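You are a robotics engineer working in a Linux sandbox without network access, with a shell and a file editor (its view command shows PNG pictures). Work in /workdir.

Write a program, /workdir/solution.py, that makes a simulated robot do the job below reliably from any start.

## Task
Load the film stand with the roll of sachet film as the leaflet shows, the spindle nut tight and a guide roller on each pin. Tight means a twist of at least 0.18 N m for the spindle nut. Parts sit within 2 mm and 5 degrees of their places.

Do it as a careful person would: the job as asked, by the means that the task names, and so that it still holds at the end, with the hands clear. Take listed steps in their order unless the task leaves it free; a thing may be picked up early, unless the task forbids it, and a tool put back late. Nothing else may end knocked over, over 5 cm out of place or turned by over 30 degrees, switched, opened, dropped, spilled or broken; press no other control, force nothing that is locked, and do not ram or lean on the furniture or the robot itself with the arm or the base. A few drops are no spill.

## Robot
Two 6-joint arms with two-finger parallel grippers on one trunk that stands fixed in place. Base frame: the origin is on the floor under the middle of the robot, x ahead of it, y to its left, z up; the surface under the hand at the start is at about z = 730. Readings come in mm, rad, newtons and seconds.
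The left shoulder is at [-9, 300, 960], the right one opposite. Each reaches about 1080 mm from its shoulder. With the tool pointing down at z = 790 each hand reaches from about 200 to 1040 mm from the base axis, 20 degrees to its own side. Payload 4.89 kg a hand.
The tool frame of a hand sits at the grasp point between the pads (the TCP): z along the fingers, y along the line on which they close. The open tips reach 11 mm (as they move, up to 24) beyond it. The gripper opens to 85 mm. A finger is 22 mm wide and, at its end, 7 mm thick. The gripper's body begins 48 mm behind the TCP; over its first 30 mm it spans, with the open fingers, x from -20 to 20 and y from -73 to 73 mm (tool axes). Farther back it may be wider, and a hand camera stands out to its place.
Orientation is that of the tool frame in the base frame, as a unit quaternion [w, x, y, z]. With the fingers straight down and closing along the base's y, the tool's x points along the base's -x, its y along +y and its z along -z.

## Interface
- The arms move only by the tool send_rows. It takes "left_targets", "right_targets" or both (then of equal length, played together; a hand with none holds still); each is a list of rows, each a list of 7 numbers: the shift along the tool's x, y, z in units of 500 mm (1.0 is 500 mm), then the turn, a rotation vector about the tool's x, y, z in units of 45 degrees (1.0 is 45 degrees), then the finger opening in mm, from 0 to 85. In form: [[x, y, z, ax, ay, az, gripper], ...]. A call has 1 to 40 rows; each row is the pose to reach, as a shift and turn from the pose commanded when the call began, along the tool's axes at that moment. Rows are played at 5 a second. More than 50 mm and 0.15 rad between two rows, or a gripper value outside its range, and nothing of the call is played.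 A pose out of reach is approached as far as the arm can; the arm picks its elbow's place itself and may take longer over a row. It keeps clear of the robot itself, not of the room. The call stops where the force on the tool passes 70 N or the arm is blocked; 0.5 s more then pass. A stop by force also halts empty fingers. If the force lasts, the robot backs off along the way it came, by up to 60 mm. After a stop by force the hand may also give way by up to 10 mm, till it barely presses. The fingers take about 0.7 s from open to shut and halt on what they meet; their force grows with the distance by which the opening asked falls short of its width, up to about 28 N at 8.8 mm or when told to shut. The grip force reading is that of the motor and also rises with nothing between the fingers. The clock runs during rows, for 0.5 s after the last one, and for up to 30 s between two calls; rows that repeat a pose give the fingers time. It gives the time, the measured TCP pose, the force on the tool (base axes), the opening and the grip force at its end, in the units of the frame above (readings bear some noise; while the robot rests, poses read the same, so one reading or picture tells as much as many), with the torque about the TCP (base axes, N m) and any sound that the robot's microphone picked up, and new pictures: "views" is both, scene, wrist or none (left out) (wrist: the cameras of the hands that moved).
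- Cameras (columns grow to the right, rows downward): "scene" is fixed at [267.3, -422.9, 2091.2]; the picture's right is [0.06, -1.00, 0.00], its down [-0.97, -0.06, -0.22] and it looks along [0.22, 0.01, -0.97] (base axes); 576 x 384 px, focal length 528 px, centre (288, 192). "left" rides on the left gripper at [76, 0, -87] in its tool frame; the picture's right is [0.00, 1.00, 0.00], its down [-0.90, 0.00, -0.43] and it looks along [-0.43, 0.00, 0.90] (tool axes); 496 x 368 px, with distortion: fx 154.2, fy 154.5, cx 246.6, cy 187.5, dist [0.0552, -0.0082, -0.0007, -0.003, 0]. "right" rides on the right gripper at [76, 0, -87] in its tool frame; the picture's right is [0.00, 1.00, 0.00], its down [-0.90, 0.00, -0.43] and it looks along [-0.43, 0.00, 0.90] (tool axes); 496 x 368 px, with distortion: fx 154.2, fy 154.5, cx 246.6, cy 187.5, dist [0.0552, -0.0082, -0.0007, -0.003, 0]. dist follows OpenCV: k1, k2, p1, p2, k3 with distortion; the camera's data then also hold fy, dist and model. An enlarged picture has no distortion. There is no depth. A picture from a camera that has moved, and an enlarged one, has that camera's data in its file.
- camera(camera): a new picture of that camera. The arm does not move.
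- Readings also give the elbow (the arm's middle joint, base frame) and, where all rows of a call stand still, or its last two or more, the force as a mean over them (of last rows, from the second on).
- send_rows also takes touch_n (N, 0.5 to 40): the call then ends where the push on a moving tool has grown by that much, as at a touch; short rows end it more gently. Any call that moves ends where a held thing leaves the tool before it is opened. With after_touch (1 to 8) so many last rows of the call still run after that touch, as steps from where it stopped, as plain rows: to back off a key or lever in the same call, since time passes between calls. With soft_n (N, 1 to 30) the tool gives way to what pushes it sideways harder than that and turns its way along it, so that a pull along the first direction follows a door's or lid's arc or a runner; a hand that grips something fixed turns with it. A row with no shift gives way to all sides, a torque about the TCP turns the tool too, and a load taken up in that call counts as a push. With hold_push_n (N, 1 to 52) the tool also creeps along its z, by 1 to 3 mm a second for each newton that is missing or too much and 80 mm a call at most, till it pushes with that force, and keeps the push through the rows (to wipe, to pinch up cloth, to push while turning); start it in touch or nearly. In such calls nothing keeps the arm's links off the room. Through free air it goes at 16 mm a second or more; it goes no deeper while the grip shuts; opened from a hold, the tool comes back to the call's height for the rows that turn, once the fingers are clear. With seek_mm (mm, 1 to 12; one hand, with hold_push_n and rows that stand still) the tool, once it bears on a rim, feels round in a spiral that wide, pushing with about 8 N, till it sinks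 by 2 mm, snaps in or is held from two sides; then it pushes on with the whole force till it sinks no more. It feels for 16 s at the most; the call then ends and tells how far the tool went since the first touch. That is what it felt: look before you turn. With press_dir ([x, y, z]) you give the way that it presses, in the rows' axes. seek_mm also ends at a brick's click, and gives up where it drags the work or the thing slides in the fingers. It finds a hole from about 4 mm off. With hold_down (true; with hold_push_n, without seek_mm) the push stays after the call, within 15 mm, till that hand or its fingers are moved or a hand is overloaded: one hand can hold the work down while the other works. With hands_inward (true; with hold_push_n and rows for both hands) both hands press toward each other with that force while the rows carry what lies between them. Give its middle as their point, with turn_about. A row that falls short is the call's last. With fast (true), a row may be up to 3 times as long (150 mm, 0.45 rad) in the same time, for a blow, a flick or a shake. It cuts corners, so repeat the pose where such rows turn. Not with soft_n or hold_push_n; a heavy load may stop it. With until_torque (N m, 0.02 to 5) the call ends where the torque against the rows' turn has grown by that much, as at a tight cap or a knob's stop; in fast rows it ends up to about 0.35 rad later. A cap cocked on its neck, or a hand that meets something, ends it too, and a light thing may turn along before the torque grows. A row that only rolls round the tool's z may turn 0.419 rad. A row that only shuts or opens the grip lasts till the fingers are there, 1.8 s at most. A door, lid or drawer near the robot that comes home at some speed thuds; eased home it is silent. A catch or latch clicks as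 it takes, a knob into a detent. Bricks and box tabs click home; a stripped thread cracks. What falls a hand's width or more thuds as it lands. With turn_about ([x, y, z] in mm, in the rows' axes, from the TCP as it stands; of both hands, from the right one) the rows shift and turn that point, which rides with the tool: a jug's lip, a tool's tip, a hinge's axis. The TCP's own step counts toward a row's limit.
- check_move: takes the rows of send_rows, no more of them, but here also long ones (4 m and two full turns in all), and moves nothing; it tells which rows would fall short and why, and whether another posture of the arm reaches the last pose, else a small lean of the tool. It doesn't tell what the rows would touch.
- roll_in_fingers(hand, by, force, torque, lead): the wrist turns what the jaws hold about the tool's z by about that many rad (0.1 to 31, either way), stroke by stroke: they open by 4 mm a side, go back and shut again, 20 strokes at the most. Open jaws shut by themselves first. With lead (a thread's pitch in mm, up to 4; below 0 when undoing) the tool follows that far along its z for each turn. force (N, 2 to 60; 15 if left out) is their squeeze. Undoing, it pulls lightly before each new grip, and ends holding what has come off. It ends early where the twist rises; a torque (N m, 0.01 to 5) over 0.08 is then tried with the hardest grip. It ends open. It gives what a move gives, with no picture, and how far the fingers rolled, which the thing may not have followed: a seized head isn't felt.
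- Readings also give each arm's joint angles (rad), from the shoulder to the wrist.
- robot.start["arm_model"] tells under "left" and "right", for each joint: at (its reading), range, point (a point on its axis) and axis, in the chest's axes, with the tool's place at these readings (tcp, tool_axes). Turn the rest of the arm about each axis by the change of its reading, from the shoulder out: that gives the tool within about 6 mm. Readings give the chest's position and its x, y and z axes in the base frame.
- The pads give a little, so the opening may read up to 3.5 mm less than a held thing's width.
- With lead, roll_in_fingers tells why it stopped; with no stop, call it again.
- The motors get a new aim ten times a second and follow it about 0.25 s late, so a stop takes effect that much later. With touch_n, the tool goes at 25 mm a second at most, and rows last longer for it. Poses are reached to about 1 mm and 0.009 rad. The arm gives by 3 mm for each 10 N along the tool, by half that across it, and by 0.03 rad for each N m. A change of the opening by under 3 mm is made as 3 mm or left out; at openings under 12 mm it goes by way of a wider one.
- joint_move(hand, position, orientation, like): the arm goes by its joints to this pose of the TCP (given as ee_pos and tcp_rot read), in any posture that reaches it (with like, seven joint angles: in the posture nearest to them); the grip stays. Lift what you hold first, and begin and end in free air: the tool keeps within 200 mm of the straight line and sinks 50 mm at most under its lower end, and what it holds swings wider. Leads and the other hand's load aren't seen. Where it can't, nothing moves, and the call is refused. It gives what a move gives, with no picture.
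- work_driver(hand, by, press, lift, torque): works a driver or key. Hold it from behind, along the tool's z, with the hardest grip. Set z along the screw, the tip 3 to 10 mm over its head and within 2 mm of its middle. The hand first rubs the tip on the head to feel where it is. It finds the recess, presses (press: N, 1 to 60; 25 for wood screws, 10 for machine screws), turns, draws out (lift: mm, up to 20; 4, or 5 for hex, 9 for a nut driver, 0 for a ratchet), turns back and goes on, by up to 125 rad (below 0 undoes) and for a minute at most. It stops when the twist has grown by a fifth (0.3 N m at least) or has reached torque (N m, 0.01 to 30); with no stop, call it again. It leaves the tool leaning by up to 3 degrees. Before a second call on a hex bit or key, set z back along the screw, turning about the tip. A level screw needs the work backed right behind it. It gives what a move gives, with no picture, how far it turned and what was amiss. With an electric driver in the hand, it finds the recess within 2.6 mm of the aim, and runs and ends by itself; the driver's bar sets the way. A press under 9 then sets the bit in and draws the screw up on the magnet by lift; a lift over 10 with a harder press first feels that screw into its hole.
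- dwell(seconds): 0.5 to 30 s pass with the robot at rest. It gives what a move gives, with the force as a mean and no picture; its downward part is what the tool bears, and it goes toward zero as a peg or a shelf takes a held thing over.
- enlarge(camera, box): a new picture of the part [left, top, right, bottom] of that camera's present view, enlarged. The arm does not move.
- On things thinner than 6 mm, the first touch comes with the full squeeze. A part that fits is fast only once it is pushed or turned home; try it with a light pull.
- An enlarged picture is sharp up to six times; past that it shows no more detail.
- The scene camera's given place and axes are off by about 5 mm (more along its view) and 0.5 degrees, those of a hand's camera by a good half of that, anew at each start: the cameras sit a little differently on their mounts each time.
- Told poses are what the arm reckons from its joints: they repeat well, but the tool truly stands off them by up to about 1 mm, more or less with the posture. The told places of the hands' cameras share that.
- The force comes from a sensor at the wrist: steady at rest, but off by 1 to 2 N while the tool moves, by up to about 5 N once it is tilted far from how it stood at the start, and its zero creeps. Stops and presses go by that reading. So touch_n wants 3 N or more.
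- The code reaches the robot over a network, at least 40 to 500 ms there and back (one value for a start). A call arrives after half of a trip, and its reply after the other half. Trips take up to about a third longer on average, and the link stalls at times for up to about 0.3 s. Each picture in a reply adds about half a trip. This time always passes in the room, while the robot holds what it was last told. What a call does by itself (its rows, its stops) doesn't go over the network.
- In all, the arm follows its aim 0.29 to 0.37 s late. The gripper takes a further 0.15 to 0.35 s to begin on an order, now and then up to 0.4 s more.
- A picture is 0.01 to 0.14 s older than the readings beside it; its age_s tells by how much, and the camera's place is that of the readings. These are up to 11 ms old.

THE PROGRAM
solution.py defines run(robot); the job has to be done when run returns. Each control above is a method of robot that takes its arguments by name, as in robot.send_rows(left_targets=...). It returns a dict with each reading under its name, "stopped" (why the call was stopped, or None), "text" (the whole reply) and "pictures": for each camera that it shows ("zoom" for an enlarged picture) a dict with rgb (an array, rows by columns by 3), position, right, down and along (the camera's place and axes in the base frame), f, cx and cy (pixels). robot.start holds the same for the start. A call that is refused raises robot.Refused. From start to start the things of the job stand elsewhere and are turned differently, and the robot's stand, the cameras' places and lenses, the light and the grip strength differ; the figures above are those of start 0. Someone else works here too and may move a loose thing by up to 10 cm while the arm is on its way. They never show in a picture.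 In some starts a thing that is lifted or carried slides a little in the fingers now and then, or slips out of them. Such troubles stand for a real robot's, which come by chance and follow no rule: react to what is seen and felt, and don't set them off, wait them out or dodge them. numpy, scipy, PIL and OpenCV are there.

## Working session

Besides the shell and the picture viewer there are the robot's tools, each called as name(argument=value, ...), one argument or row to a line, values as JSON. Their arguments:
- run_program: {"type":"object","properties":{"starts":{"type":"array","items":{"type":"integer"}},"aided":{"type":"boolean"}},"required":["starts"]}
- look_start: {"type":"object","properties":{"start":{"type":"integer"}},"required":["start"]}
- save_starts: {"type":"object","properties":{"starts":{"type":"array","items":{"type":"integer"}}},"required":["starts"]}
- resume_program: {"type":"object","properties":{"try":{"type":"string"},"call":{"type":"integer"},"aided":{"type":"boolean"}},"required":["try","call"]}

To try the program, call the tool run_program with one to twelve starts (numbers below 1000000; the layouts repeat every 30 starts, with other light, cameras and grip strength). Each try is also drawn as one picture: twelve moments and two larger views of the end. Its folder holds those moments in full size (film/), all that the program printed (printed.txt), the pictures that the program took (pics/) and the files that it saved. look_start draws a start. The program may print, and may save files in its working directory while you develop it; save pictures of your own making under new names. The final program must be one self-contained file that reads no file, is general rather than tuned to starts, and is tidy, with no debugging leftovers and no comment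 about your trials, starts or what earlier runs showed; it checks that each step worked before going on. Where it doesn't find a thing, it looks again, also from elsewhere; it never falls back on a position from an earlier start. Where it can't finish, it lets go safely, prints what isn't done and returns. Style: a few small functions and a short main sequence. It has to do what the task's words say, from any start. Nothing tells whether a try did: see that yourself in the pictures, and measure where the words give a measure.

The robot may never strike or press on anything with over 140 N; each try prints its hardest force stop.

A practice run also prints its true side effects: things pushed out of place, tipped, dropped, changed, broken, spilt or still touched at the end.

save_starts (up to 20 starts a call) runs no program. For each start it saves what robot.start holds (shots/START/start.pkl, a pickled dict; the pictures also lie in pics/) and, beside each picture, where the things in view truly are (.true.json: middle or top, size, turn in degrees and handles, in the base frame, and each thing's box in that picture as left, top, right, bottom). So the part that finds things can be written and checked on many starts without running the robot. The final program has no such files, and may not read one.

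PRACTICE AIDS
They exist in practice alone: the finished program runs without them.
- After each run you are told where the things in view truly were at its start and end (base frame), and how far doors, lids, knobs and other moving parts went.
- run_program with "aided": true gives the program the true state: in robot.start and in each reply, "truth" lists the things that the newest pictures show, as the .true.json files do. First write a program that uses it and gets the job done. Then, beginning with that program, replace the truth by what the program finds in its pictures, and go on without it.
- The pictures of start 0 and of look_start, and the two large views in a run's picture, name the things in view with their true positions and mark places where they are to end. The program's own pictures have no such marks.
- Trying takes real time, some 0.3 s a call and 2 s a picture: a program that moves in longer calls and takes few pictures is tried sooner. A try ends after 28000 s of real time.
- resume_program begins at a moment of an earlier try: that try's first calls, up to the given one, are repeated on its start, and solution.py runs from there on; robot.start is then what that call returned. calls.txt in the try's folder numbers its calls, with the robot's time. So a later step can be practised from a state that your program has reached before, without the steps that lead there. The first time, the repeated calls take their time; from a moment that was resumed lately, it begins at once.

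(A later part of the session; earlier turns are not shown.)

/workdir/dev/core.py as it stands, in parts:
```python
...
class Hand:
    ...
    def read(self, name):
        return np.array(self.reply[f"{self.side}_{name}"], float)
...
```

```bash
cd /workdir; ls; ls dev runs; cat dev/core.py
```

```text
dev
pics
runs
shots
solution.py
start0
dev:
base.py
core.py
dbg.py
e1.py
e2.py
e3.py
e4.py
e5.py
e6.py
e7.py
e8.py
fix_006_start0.npy
fix_006_start2.npy
m.png
mont.py
ov.py
ov0.png
ov1.png
ov2.png
t1.py
t2.py
t3.py
t4.py
t5.py
vis.py

runs:
002_start1
004_start25
005_start0
006_start0
006_start2
007_start0
008_start0
009_start0
010_start0
011_start0
012_start0
013_start0
014_start30
014_start33
014_start38
014_start41
014_start52
014_start55
from collections import namedtuple

import cv2
import numpy as np
from scipy.spatial.transform import Rotation

UP = np.array([0.0, 0.0, 1.0])
DOWNWARD = np.diag([-1.0, 1.0, -1.0])
LENS = np.array([76.3, 0.0, -87.9])
LENS_AXES = np.array([[0, 1, 0], [-0.9027, 0, -0.4302], [-0.4302, 0, 0.9027]])

def unit(v):
    return v / np.maximum(np.linalg.norm(v, axis=-1, keepdims=True), 1e-9)

def spin(vector):
    return Rotation.from_rotvec(vector).as_matrix()

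def turn_onto(a, b):
    normal = np.cross(a, b)
    if np.linalg.norm(normal) < 1e-6:
        normal = 1e-9 * np.cross(a, [0.6, 0.8, 0.0])
    return spin(normal / np.linalg.norm(normal) * np.arccos(np.clip(a @ b, -1, 1)))

def angle(a, b):
    return np.degrees(np.arccos(np.clip(a @ b, -1, 1)))

def facing(yaw=0.0, lean=0.0):
    return spin(np.radians(yaw) * UP) @ spin([0, -np.radians(lean), 0]) @ DOWNWARD

class Pose(namedtuple("Pose", "at axes")):
    def __matmul__(self, other):
        return Pose(self.place(other.at), self.axes @ other.axes)
    def place(self, points):
        return self.at + np.asarray(points, float) @ self.axes.T
    def local(self, points):
        return (points - self.at) @ self.axes
    def inverse(self):
        return Pose(-self.at @ self.axes, self.axes.T)
    def shifted(self, by):
        return Pose(self.at + by, self.axes)
    @property
    def axis(self):
        return self.axes[:, 2]

class Lathe:
    def __init__(self, profile, bore=0.0):
        self.profile = np.array(profile, float)
        self.bore = bore
        self.radius = self.profile[:, 0].max()
        self.bottom, self.top = self.profile[[0, -1], 1]
        rims = list(self.profile) + ([(bore, self.bottom), (bore, self.top)] if bore else [])
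        rows = [(r, z, a) for r, z in rims
                for a in np.linspace(0, 2 * np.pi, int(np.clip(3 * r, 24, 64)), endpoint=False)]
        r, z, a = np.array(rows).T
        self.rims = np.c_[r * np.cos(a), r * np.sin(a), z]
        self.rim_tangents = np.c_[-np.sin(a), np.cos(a), 0 * a]

    def edges(self, eye):
        points, tangents = [self.rims], [self.rim_tangents]
        for (r0, z0), (r1, z1) in zip(self.profile, self.profile[1:]):
            if z1 == z0:
                continue
            cosine = (r0 + (r1 - r0) * (eye[2] - z0) / (z1 - z0)) / (np.hypot(*eye[:2]) + 1e-9)
            if abs(cosine) < 1:
                count = max(2, int((z1 - z0) / 2.5))
                for a in np.arctan2(eye[1], eye[0]) + np.array([-1, 1]) * np.arccos(cosine):
                    low, high = (np.array([r * np.cos(a), r * np.sin(a), z]) for r, z in ((r0, z0), (r1, z1)))
                    points.append(low + np.outer((np.arange(count) + 0.5) / count, high - low))
                    tangents.append(np.tile(high - low, (count, 1)))
        points, tangents = np.vstack(points), np.vstack(tangents)
        sight = points[:, None] + np.geomspace(0.3, 80, 24)[:, None] * unit(eye - points)[:, None]
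        r = np.hypot(sight[..., 0], sight[..., 1])
        outer = np.interp(sight[..., 2], self.profile[:, 1], self.profile[:, 0], left=0, right=0)
        seen = ~((r < outer - 0.03) & (r > self.bore + 0.03)).any(axis=1)
        return points[seen], tangents[seen]

class StandShape:
    """origin: spindle foot on the plate"""
    CORNERS = np.array([[-50, -130, 0], [50, -130, 0], [50, 60, 0], [-50, 60, 0]], float)
    TIPS = np.array([[0, 0, 102], [-26, -75, 54], [22, -107, 54]], float)
    RODS = [Lathe([(4, -102), (4, -2.5), (3, 0)])] + 2 * [Lathe([(3, -54), (3, -2.5), (1.2, 0)])]
    BEVEL = 1.5
    def edges(self, eye):
        points, tangents = [], []
        for tip, rod in zip(self.TIPS, self.RODS):
            p, t = rod.edges(eye - tip)
            keep = p[:, 2] > rod.bottom + 8
            points.append(p[keep] + tip)
            tangents.append(t[keep])
        for a, b in zip(self.CORNERS, np.roll(self.CORNERS, -1, axis=0)):
            outward = np.cross(unit(b - a), UP)
            if (eye - a) @ outward < 0:
                normal = unit(np.cross(b - a, eye - a))
                points.append(a + np.outer(np.linspace(0.06, 0.94, 30), b - a) + self.BEVEL * (normal - outward - UP))
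                tangents.append(np.tile(b - a, (30, 1)))
        return np.vstack(points), np.vstack(tangents)

STAND = StandShape()
SHAPES = dict(
    ring=Lathe([(18, -4), (18, 4)], 4.3),
    hub=Lathe([(30, -10.5), (30, -6.5), (12.3, -6.5), (12.3, 5.5), (10, 10.5)], 4.3),
    roll=Lathe([(15, -31), (15, -30), (27, -30), (27, 30), (15, 30), (15, 31)], 12.6),
    cone=Lathe([(10, -10.5), (12.3, -5.5), (12.3, 0.5), (22, 0.5), (22, 10.5)], 4.3),
    nut=Lathe([(9, -8), (9, -4), (14, -4), (14, 8)], 4.3),
    roller=Lathe([(10, -31), (10, 31)], 3.3))

class View:
    def __init__(self, picture, fix=np.zeros(6)):
        axes = Rotation.from_matrix([picture["right"], picture["down"], picture["along"]]).as_matrix()
        self.told = Pose(np.array(picture["position"], float), axes.T)
        self.fix = fix
        self.f, self.centre = picture["f"], np.array([picture["cx"], picture["cy"]]) - 0.5
        self.rgb = picture["rgb"]
        self.size = np.array(self.rgb.shape[1::-1])
        self.tone = cv2.GaussianBlur(np.sqrt(self.rgb.astype(np.float32) + 8), (0, 0), 0.8)
    def camera(self, change=0.0):
        fix = self.fix + change
        return self.told @ Pose(fix[:3], spin(fix[3:]))
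    def tool(self):
        axes = self.told.axes @ LENS_AXES
        return Pose(self.told.at - axes @ LENS, axes)
    def project(self, points, change=0.0):
        local = self.camera(change).local(points)
        return local[..., :2] / np.maximum(local[..., 2:], 1) * self.f + self.centre
    def outline(self, shape, pose):
        points, tangents = shape.edges(pose.local(self.camera().at))
        pixels = self.project(pose.place(points))
        along = unit(self.project(pose.place(points + 0.01 * unit(tangents))) - pixels)
        inside = ((pixels > 3) & (pixels < self.size - 4)).all(axis=1)
        return points[inside], pixels[inside], along[inside, ::-1] * [1, -1]
    def snap(self, pixels, normals, reach):
        if not len(pixels):
            return np.zeros(0), np.zeros(0)
        steps = np.arange(-reach - 1, reach + 1.01, 0.5)
        profile = 0
        for aside in (-1.5, 0, 1.5):
            spots = (pixels + aside * normals[:, ::-1] * [1, -1])[:, None] + steps[:, None] * normals[:, None]
            profile += cv2.remap(self.tone, spots.astype(np.float32), None, cv2.INTER_LINEAR, borderMode=cv2.BORDER_REPLICATE) / 3
        slope, steps = np.linalg.norm(profile[:, 2:] - profile[:, :-2], axis=2), steps[1:-1]
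        best = np.argmax((slope * np.exp(-0.5 * (steps / reach) ** 2))[:, 1:-1], axis=1) + 1
        before, peak, after = (slope[np.arange(len(best)), best + k] for k in (-1, 0, 1))
        found = (peak >= before) & (peak >= after)
        offsets = steps[best] + found * 0.25 * (before - after) / np.minimum(before - 2 * peak + after, -1e-6)
        return offsets, found * np.clip(peak / 0.5, 0, 1) ** 2

def agreement(shape, pose, view):
    _, pixels, normals = view.outline(shape, pose)
    offsets, weights = view.snap(pixels, normals, 3)
    return np.sum(weights * (np.abs(offsets) < 1.3)) / max(len(pixels), 40)

FREE = np.array([3, 3, 3, .1, .1, 1e-6] + 6 * [1e-6])
def refine(shape, pose, views, reaches, slack=FREE):
    free = np.flatnonzero(slack > 1e-5)
    for reach in reaches:
        marks = [(view, *view.outline(shape, pose)) for view in views]
        offsets, weights = np.hstack([view.snap(pixels, normals, reach) for view, _, pixels, normals in marks])
        def moved(x):
            return Pose(pose.at + x[:3], pose.axes @ spin(x[3:6]))
        def shifts(x):
            return np.concatenate([np.sum((view.project(moved(x).place(points), x[6:]) - pixels) * normals, axis=1)
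                                   for view, points, pixels, normals in marks])
        jacobian = np.array([shifts(1e-3 * slack[k] * np.eye(12)[k]) / 1e-3 for k in free]).T
        step = np.zeros(len(free))
        for _ in range(8):
            w = weights / (1 + ((offsets - jacobian @ step) / (0.3 * reach)) ** 2)
            step = np.linalg.solve(jacobian.T @ (jacobian * w[:, None]) + (0.5 * reach) ** 2 * np.eye(len(free)), jacobian.T @ (w * offsets))
        x = np.zeros(12)
        x[free] = step * slack[free]
        pose = moved(x)
        for view in views:
            view.fix = view.fix + x[6:]
    return pose

def slide(shape, pose, view, span):
    """shift of the pose across the line of sight that puts the outline on edges"""
    _, pixels, normals = view.outline(shape, pose)
    camera = view.camera()
    scale = view.f / camera.local(pose.at)[2]
    stride = max(1.5, span * scale / 20)
    blurred = cv2.GaussianBlur(view.tone, (0, 0), 0.5 * stride)
    gx, gy = (cv2.Sobel(blurred, -1, *d) * stride / 8 for d in ((1, 0), (0, 1)))
    xx, xy, yy = (gx * gx).sum(2), (gx * gy).sum(2), (gy * gy).sum(2)
    field = np.dstack([xx - yy, 2 * xy]) / (xx + yy + 0.3)[..., None]
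    grid = np.arange(-span * scale, span * scale + 1e-6, stride)
    shifts = np.stack(np.meshgrid(grid, grid), axis=-1).reshape(-1, 2)
    values = cv2.remap(field, (shifts[:, None] + pixels).astype(np.float32), None, cv2.INTER_LINEAR)
    scores = np.sum(values * np.c_[normals[:, 0] ** 2 - normals[:, 1] ** 2, 2 * normals.prod(axis=1)], axis=(1, 2))
    return pose.shifted(camera.axes[:, :2] @ shifts[scores.argmax()] / scale)

def tip_reach(gap):
    return np.interp(gap, [0, 12, 26, 36, 44, 54, 70, 85], [24.3, 25, 24.6, 23.5, 22.6, 21, 17, 11.5])

class Hand:
    def __init__(self, robot, side):
        self.robot, self.side, self.reply = robot, side, robot.start
        self.opening, self.fix = 85.0, np.zeros(6)
        self.lens = robot.camera(camera=side)["pictures"][side]
    def read(self, name):
        return np.array(self.reply[f"{self.side}_{name}"], float)
    @property
    def pose(self):
        return Pose(self.read("ee_pos"), Rotation.from_quat(np.roll(self.read("tcp_rot"), -1)).as_matrix())
    def rows(self, goal, step, start=None):
        change = (start or self.pose).inverse() @ goal
        turn = Rotation.from_matrix(change.axes).as_rotvec()
        count = int(np.ceil(max(np.linalg.norm(change.at) / step, np.linalg.norm(turn) / 0.14, 1)))
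        return [[*(change.at * k / count / 500), *(turn * k / count / (np.pi / 4)), self.opening] for k in range(1, count + 1)]
    def send(self, rows, **options):
        self.reply = self.robot.send_rows(**{f"{self.side}_targets": np.array(rows, float).tolist()}, **options)
        return self.reply["stopped"]
    def move(self, goal, step=45.0, start=None, rest=1, **options):
        rows = self.rows(goal, step, start)
        return self.send(rows + rest * rows[-1:], **options)
    def grip(self, opening):
        self.opening = opening
        return self.send(3 * [[0, 0, 0, 0, 0, 0, opening]])
    def look(self, point, radius):
        x, y, z = LENS_AXES @ (self.pose.local(point) - LENS)
        r2 = (x * x + y * y) / z ** 2
        lens = self.lens
        scale = lens["f"] * (1 + lens["dist"][0] * r2 + lens["dist"][1] * r2 ** 2) / z
        size = np.array(lens["rgb"].shape[1::-1])
        half = size * np.clip(scale * radius / size[1], 1 / 12, 0.5)
        middle = np.clip([lens["cx"] + scale * x, lens["cy"] + scale * y], half, size - half)
        box = np.r_[middle - half, middle + half].round().astype(int).tolist()
        return View(self.robot.enlarge(camera=self.side, box=box)["pictures"]["zoom"], self.fix)

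def onto_plane(view, pixels, height):
    camera = view.camera()
    rays = np.concatenate([(pixels - view.centre) / view.f, np.ones_like(pixels[..., :1])], axis=-1) @ camera.axes.T
    return camera.at + rays * (height - camera.at[2]) / np.minimum(rays[..., 2:], -0.05)

def spot_stand(view, height=754.0):
    """The stand, as the blue rectangle of the plate's size that has wood around it; None if there is none."""
    light = np.log(cv2.GaussianBlur(view.rgb.astype(np.float32), (0, 0), 0.8) + 5)
    blueness = light[..., 2] - light[..., 0]
    found = []
    for level in (-0.2, -0.1, 0.0, 0.1, 0.2):
        mask = (blueness > level).astype(np.uint8)
        mask = cv2.morphologyEx(mask, cv2.MORPH_OPEN, np.ones((3, 3), np.uint8))
        for contour in cv2.findContours(mask, cv2.RETR_EXTERNAL, cv2.CHAIN_APPROX_NONE)[0]:
            rim = onto_plane(view, contour[:, 0].astype(float), height)[:, :2].astype(np.float32)
            middle, sides, yaw = cv2.minAreaRect(rim)
            yaw = (yaw + 90 * (sides[0] > sides[1]) + 90) % 180 - 90
            error = np.abs(np.sort(sides) - [100, 190]).max()
            if error < 25 and cv2.contourArea(rim) > 0.7 * 100 * 190:
                plate = Pose(np.array([*middle, height]), spin(np.radians(yaw) * UP))
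                around = [(x, y, 0) for x in (-66, 66) for y in range(-110, 111, 10)]
                u, v = np.clip(view.project(plate.place(around)), 0, view.size - 1).astype(int).T
                if np.median(blueness[v, u]) < -0.25:
                    found.append((error, plate @ Pose(np.array([0, 35.0, 0]), np.eye(3))))
    return min(found, key=lambda item: item[0])[1] if found else None
```

```bash
cd /workdir; cat dev/dbg.py; echo ------; cat dev/e8.py; echo ------; cat dev/e4.py
```

```text
import pickle
np.set_printoptions(precision=2,suppress=True,linewidth=200)
def log(h,tag=''):
    r=h.reply;s=h.side
    print(tag,'t',r['t'],'p',h.pose.at,'rv',np.degrees(Rotation.from_matrix(h.pose.axes@DOWNWARD.T).as_rotvec()),'F',h.read('wrist_force'),'M',h.read('moment'),'gap',r[s+'_finger_gap'],r[s+'_grip_force'],'STOP' if r['stopped'] else '')
    ex=[l for l in r['text'].split('\n') if not l.startswith(('t:','left_','right_','chest')) and 'joints allow' not in l]
    if ex: print('    ',ex)
def truth(r,name):
    return [x for x in r['truth'] if name in x['name']]
NAMES=dict(ring='ring',hub='hub',roll='film roll',cone='cone',nut='nut',roller='roller')
_n=[0]
def overlay(view,shape,pose,tag):
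    _,px,nr=view.outline(shape,pose);o,w=view.snap(px,nr,3)
    im=(255*(view.rgb/255.)**.7).astype(np.uint8)
    for p,a,b in zip(px,o,w): cv2.circle(im,tuple(int(round(x)) for x in p),1,(0,255,0) if abs(a)<1.3 and b>.3 else (255,0,255),-1)
    _n[0]+=1;cv2.imwrite('ov_%03d_%s.png'%(_n[0],tag),im[...,::-1])
------
def reachable(hand,goal):
    return 'fall short' not in hand.robot.check_move(right_targets=np.array(hand.rows(goal,1000)).tolist())['text']
def peer(hand,point,radius=190):
    for lean in (0,12,24,-15):
        R=facing(0,lean);g=Pose(point-R@[26,0,250],R)
        if reachable(hand,g): break
    hand.move(g)
    return hand.look(point,radius)
def pack(v): return dict(position=v.told.at,right=v.told.axes[:,0],down=v.told.axes[:,1],along=v.told.axes[:,2],f=v.f,cx=v.centre[0]+.5,cy=v.centre[1]+.5,rgb=v.rgb)
def calibrate(hand,stand):
    top=stand.place(STAND.TIPS[0]);views=[]
    for yaw,q in [(-70,(20,0,60)),(70,(20,0,60)),(0,(30,-60,45)),(0,(0,0,45))]:
        R=facing(yaw);hand.move(Pose(top-R@q,R))
        views+=[hand.look(stand.place([0,-35,10]),110),hand.look(stand.place([0,0,85]),10)]
    D['cal']=[pack(v) for v in views];D['guess']=tuple(stand)
    hand.grip(0);hand.move(Pose(top+15*UP,facing()),3,touch_n=4);D['force']=hand.read('grip_force')
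    z=hand.pose.at[2]-tip_reach(0);D['z']=z
    hand.move(hand.pose.shifted(40*UP));hand.grip(85)
    stand=stand.shifted((z-top[2])*UP)
    slack=np.array([3,3,0,0,0,.02,3,3,3,.005,.005,.005])
    stand=refine(STAND,stand,views[::2],[16,12,9,6],slack)
    for v in views: v.fix=views[0].fix
    stand=refine(STAND,stand,views,[8,6,4,3,2,2],slack)
    hand.fix=views[0].fix
    print('stand',stand.at,'fix',hand.fix[:3],'min agr %.2f'%min([agreement(STAND,stand,v) for v in views]),'grip',D['force'])
    return stand
D={}
def run(robot):
    left,hand=Hand(robot,'left'),Hand(robot,'right')
    left.move(Pose(np.array([400,350,1100.]),facing()))
    stand=spot_stand(View(robot.start['pictures']['scene']))
    if stand is None:
        print('scene no');stand=Pose(np.array([700,-400,754.]),np.eye(3))
    stand=spot_stand(peer(hand,stand.place([0,-35,-14])))
    stand=calibrate(hand,stand)
    D.update(stand=tuple(stand),fix=hand.fix,shots=[])
    def keep(tag,v,r=None):
        D['shots'].append((tag,pack(v),r))
    allt={}
    for y in (265,-35,-335):
        v=peer(hand,stand.place([-30,y,-14]));keep('survey',v,hand.reply['truth'])
    T=robot.camera(camera='right')['truth']+robot.start['truth']+[t for s in D['shots'] for t in s[2]]
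    done=[]
    for t in T:
        if t['name'].split()[-1] in SHAPES and not any(np.linalg.norm(np.subtract(t['centre'],c))<3 for c in done):
            done.append(t['centre'])
    odd=[t for t in T if t['name'].split()[-1] in SHAPES and (t['tilt'] or t['centre'][0]<stand.at[0]-150)]
    pick=[t['centre'] for t in odd[:1]]+[done[i] for i in np.random.permutation(len(done))[:2]]
    for c in pick:
        v=peer(hand,np.array([c[0],c[1],740.]),150);r=robot.camera(camera='right')['truth'];keep('wide',v,r)
        keep('zoom',hand.look(np.array(c,float),50),r)
    pickle.dump(D,open('e8.pkl','wb'))
------
def calibrate(hand,stand):
    top=stand.place(STAND.TIPS[0]);views=[]
    for yaw,q in [(-70,(20,0,60)),(70,(20,0,60)),(0,(30,-60,45)),(0,(0,0,45))]:
        R=facing(yaw);hand.move(Pose(top-R@q,R))
        views+=[hand.look(stand.place([0,-35,10]),110),hand.look(stand.place([0,0,85]),10)]
    hand.grip(0);hand.move(Pose(top+15*UP,facing()),3,touch_n=4);log(hand,'touch')
    z=hand.pose.at[2]-tip_reach(0)
    hand.move(hand.pose.shifted(40*UP));hand.grip(85)
    stand=stand.shifted((z-top[2])*UP)
    slack=np.array([3,3,0,0,0,.02,3,3,3,.005,.005,.005])
    stand=refine(STAND,stand,views[::2],[16,12,9,6],slack)
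    for v in views: v.fix=views[0].fix
    stand=refine(STAND,stand,views,[8,6,4,3,2,2],slack)
    hand.fix=views[0].fix
    print('stand',stand.at,np.degrees(Rotation.from_matrix(stand.axes).as_rotvec()),'fix',hand.fix[:3],np.degrees(hand.fix[3:]),np.array([agreement(STAND,stand,v) for v in views]))
    return stand
GR=dict(ring=(36,-2.5),hub=(24.6,-5),roll=(54,5),cone=(44,1.5),nut=(28,-3.5),roller=(20,5))
SEAT=dict(ring=4,hub=18.5,roll=43,cone=73.5,nut=92,roller=31)
def run(robot):
    left,hand=Hand(robot,'left'),Hand(robot,'right')
    left.move(Pose(np.array([400,350,1100.]),facing()))
    B=np.array(truth(robot.start,'stand base')[0]['centre'],float)
    stand=calibrate(hand,Pose(B+[0,35,-44],np.eye(3)))
    for kind,idx,rod in [('ring',0,0),('hub',0,0),('roll',0,0),('cone',0,0),('nut',0,0)]:
        shape=SHAPES[kind];width,tip=GR[kind]
        pose=Pose(np.array(truth(robot.start,NAMES[kind])[idx]['centre'],float),np.eye(3))
        hand.opening=width+16
        hand.move(Pose(np.r_[hand.pose.at[:2],930],facing()))
        hand.move(Pose(np.r_[pose.at[:2],930],facing()))
        for _ in range(2):
            hand.move(Pose(pose.at+(shape.top+40)*UP,facing()))
            pose=Pose(np.array(truth(robot.camera(camera='right'),NAMES[kind])[idx]['centre'],float),np.eye(3))
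        v=hand.look(pose.at,45);p0=pose
        pose=refine(shape,slide(shape,pose,v,5),[v],[8,5,3,2,2]);overlay(v,shape,pose,kind)
        print(kind,'seen',pose.at-p0.at,pose.axis,'%.2f'%agreement(shape,pose,v))
        hand.move(Pose(pose.at+(tip+tip_reach(width))*UP,facing()),4,touch_n=5);log(hand,'down')
        hand.grip(max(width-12,0));log(hand,'grip')
        held=hand.pose.inverse()@pose
        hand.move(Pose(np.r_[hand.pose.at[:2],950],facing()),30);log(hand,'lift')
        T=stand.place(STAND.TIPS[rod])
        hand.move(Pose(np.r_[T[:2],950],facing()),30)
        def goal(h):
            R=turn_onto(facing()@held.axis,UP)@facing()
            return Pose(T+h*UP-R@held.place([0,0,shape.bottom]),R)
        hand.move(goal(6),30)
        for k in range(2):
            v=hand.look((hand.pose@held).at,45);tool=v.tool();h0=held
            p=refine(shape,slide(shape,tool@held,v,5),[v],[8,5,3,2,2]);overlay(v,shape,p,kind+'held')
            held=tool.inverse()@p
            print('   held',held.at,held.axis,'change',held.at-h0.at,'%.2f'%agreement(shape,p,v),'off',p.place([0,0,shape.bottom])-T,'tilt',p.axis)
            if k==0: hand.move(goal(4),start=tool)
        depth=min(T[2]-stand.at[2]-SEAT[kind]-shape.bottom+2,held.place([0,0,shape.bottom])[2]+43)
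        hand.move(goal(-min(10,depth)),2,start=tool,touch_n=6);log(hand,'enter')
        if kind!='nut':
            hand.move(hand.pose.shifted(-(depth-10)*UP),4,touch_n=6);log(hand,'seat')
            hand.grip(width+10)
            hand.move(hand.pose.shifted(20*UP),10)
            hand.move(Pose(T+45*UP,facing()))
            want=Pose(stand.at+SEAT[kind]*UP,np.eye(3))
            v=hand.look(want.at,45);p=refine(shape,slide(shape,want,v,5),[v],[8,5,3,2,2]);overlay(v,shape,p,kind+'set')
            print('   set',p.at-stand.at,p.axis,'%.2f'%agreement(shape,p,v),truth(robot.camera(camera='right'),NAMES[kind]))

    hand.move(hand.pose.shifted(-4*UP),1,touch_n=5);log(hand,'thread')
    for k in range(2):
        rows=[[0,0,0,0,0,0.3*i/(np.pi/4),hand.opening] for i in range(1,5)]
        hand.send(rows,hold_push_n=4);log(hand,'turn')
        print(truth(robot.camera(camera='right'),'nut'))
```

View /workdir/start0/pics/000_scene.png

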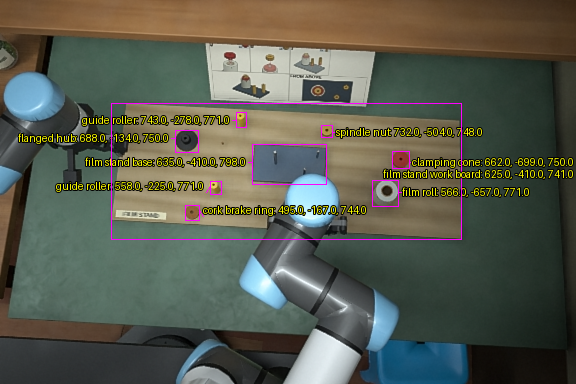

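```bash
cd /workdir; cat > dev/t6.py <<'E'
exec(open('dev/core.py').read());exec(open('dev/dbg.py').read())
import glob
ims=[]
for s in (30,33,38,41,52,55):
    D=pickle.load(open(f'runs/014_start{s}/e8.pkl','rb'))
    print(s,[ (t,p['rgb'].shape,round(p['f'])) for t,p,r in D['shots']])
    row=[cv2.resize(p['rgb'],(496,368)) for t,p,r in D['shots'][:3]]
    ims.append(np.hstack(row))
cv2.imwrite('dev/m.png',np.vstack(ims[:3])[...,::-1])
cv2.imwrite('dev/m2.png',np.vstack(ims[3:])[...,::-1])
print(D['shots'][1][2])
E
python3 dev/t6.py
```

```text
30 [('survey', (369, 496, 3), 324), ('survey', (369, 496, 3), 325), ('survey', (369, 496, 3), 326), ('wide', (369, 496, 3), 406), ('zoom', (369, 496, 3), 925), ('wide', (369, 496, 3), 408), ('zoom', (369, 496, 3), 925)]
33 [('survey', (369, 496, 3), 324), ('survey', (369, 496, 3), 324), ('survey', (369, 496, 3), 325), ('wide', (369, 496, 3), 404), ('zoom', (369, 496, 3), 925), ('wide', (369, 496, 3), 404), ('zoom', (369, 496, 3), 925), ('wide', (369, 496, 3), 408), ('zoom', (369, 496, 3), 925)]
38 [('survey', (369, 496, 3), 325), ('survey', (369, 496, 3), 324), ('survey', (369, 496, 3), 325), ('wide', (369, 496, 3), 406), ('zoom', (369, 496, 3), 925), ('wide', (369, 496, 3), 408), ('zoom', (369, 496, 3), 925), ('wide', (369, 496, 3), 408), ('zoom', (369, 496, 3), 925)]
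41 [('survey', (369, 496, 3), 324), ('survey', (369, 496, 3), 325), ('survey', (369, 496, 3), 324), ('wide', (369, 496, 3), 406), ('zoom', (369, 496, 3), 936), ('wide', (369, 496, 3), 409), ('zoom', (369, 496, 3), 925), ('wide', (369, 496, 3), 408), ('zoom', (369, 496, 3), 925)]
52 [('survey', (369, 496, 3), 325), ('survey', (369, 496, 3), 325), ('survey', (369, 496, 3), 324), ('wide', (369, 496, 3), 406), ('zoom', (369, 496, 3), 925), ('wide', (369, 496, 3), 406), ('zoom', (369, 496, 3), 925), ('wide', (369, 496, 3), 406), ('zoom', (369, 496, 3), 934)]
55 [('survey', (369, 496, 3), 326), ('survey', (369, 496, 3), 325), ('survey', (369, 496, 3), 323), ('wide', (369, 496, 3), 408), ('zoom', (369, 496, 3), 925), ('wide', (369, 496, 3), 408), ('zoom', (369, 496, 3), 925), ('wide', (369, 496, 3), 406), ('zoom', (369, 496, 3), 925)]
[{'name': 'cork brake ring', 'centre': [594.0, -670.0, 744.0], 'size': [36.0, 36.0, 8.0], 'yaw': 99.0, 'tilt': 0, 'foot_top_z': [740.0, 748.0]}, {'name': 'flanged hub', 'centre': [783.0, -350.0, 750.0], 'size': [60.0, 60.0, 21.0], 'yaw': -163.0, 'tilt': 0, 'foot_top_z': [740.0, 761.0]}, {'name': 'film roll', 'centre': [500.0, -653.0, 768.0], 'size': [54.0, 54.0, 62.0], 'yaw': -167.0, 'tilt': 18, 'foot_top_z': [728.0, 807.0]}, {'name': 'clamping cone', 'centre': [653.0, -850.0, 750.0], 'size': [44.0, 44.0, 21.0], 'yaw': -55.0, 'tilt': 0, 'foot_top_z': [740.0, 761.0]}, {'name': 'guide roller', 'centre': [766.0, -214.0, 771.0], 'size': [20.0, 20.0, 62.0], 'yaw': 23.0, 'tilt': 0, 'foot_top_z': [740.0, 802.0]}, {'name': 'guide roller', 'centre': [607.0, -213.0, 771.0], 'size': [20.0, 20.0, 62.0], 'yaw': -172.0, 'tilt': 0, 'foot_top_z': [740.0, 802.0]}, {'name': 'spindle nut', 'centre': [811.0, -608.0, 748.0], 'size': [28.0, 28.0, 16.0], 'yaw': 81.0, 'tilt':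 0, 'foot_top_z': [740.0, 756.0]}, {'name': 'film stand base', 'centre': [685.0, -510.0, 798.0], 'size': [190.0, 100.0, 116.0], 'yaw': -90.0, 'tilt': 0, 'foot_top_z': [740.0, 856.0]}, {'name': 'film stand work board', 'centre': [675.0, -510.0, 741.0], 'size': [900.0, 320.0, 22.0], 'yaw': -90.0, 'tilt': 0, 'foot_top_z': [730.0, 752.0]}, {'name': 'film stand leaflet', 'centre': [947.0, -510.0, 863.0], 'size': [420.0, 193.0, 265.0], 'yaw': -90.0, 'tilt': 0, 'foot_top_z': [730.0, 995.0]}, {'name': 'kitchen scale tare button', 'centre': [614.0, 295.0, 779.0], 'handles': [[614.0, 295.0, 781.0]], 'moves': 'slides', 'axis': [0.0, 0.0, -1.0], 'now': -0.0, 'shut_open': [0.0, 2.0]}, {'name': 'kitchen scale', 'centre': [700.0, 350.0, 769.0], 'size': [170.0, 220.0, 18.0], 'yaw': -90.0, 'tilt': 0, 'foot_top_z': [760.0, 778.0]}]
```

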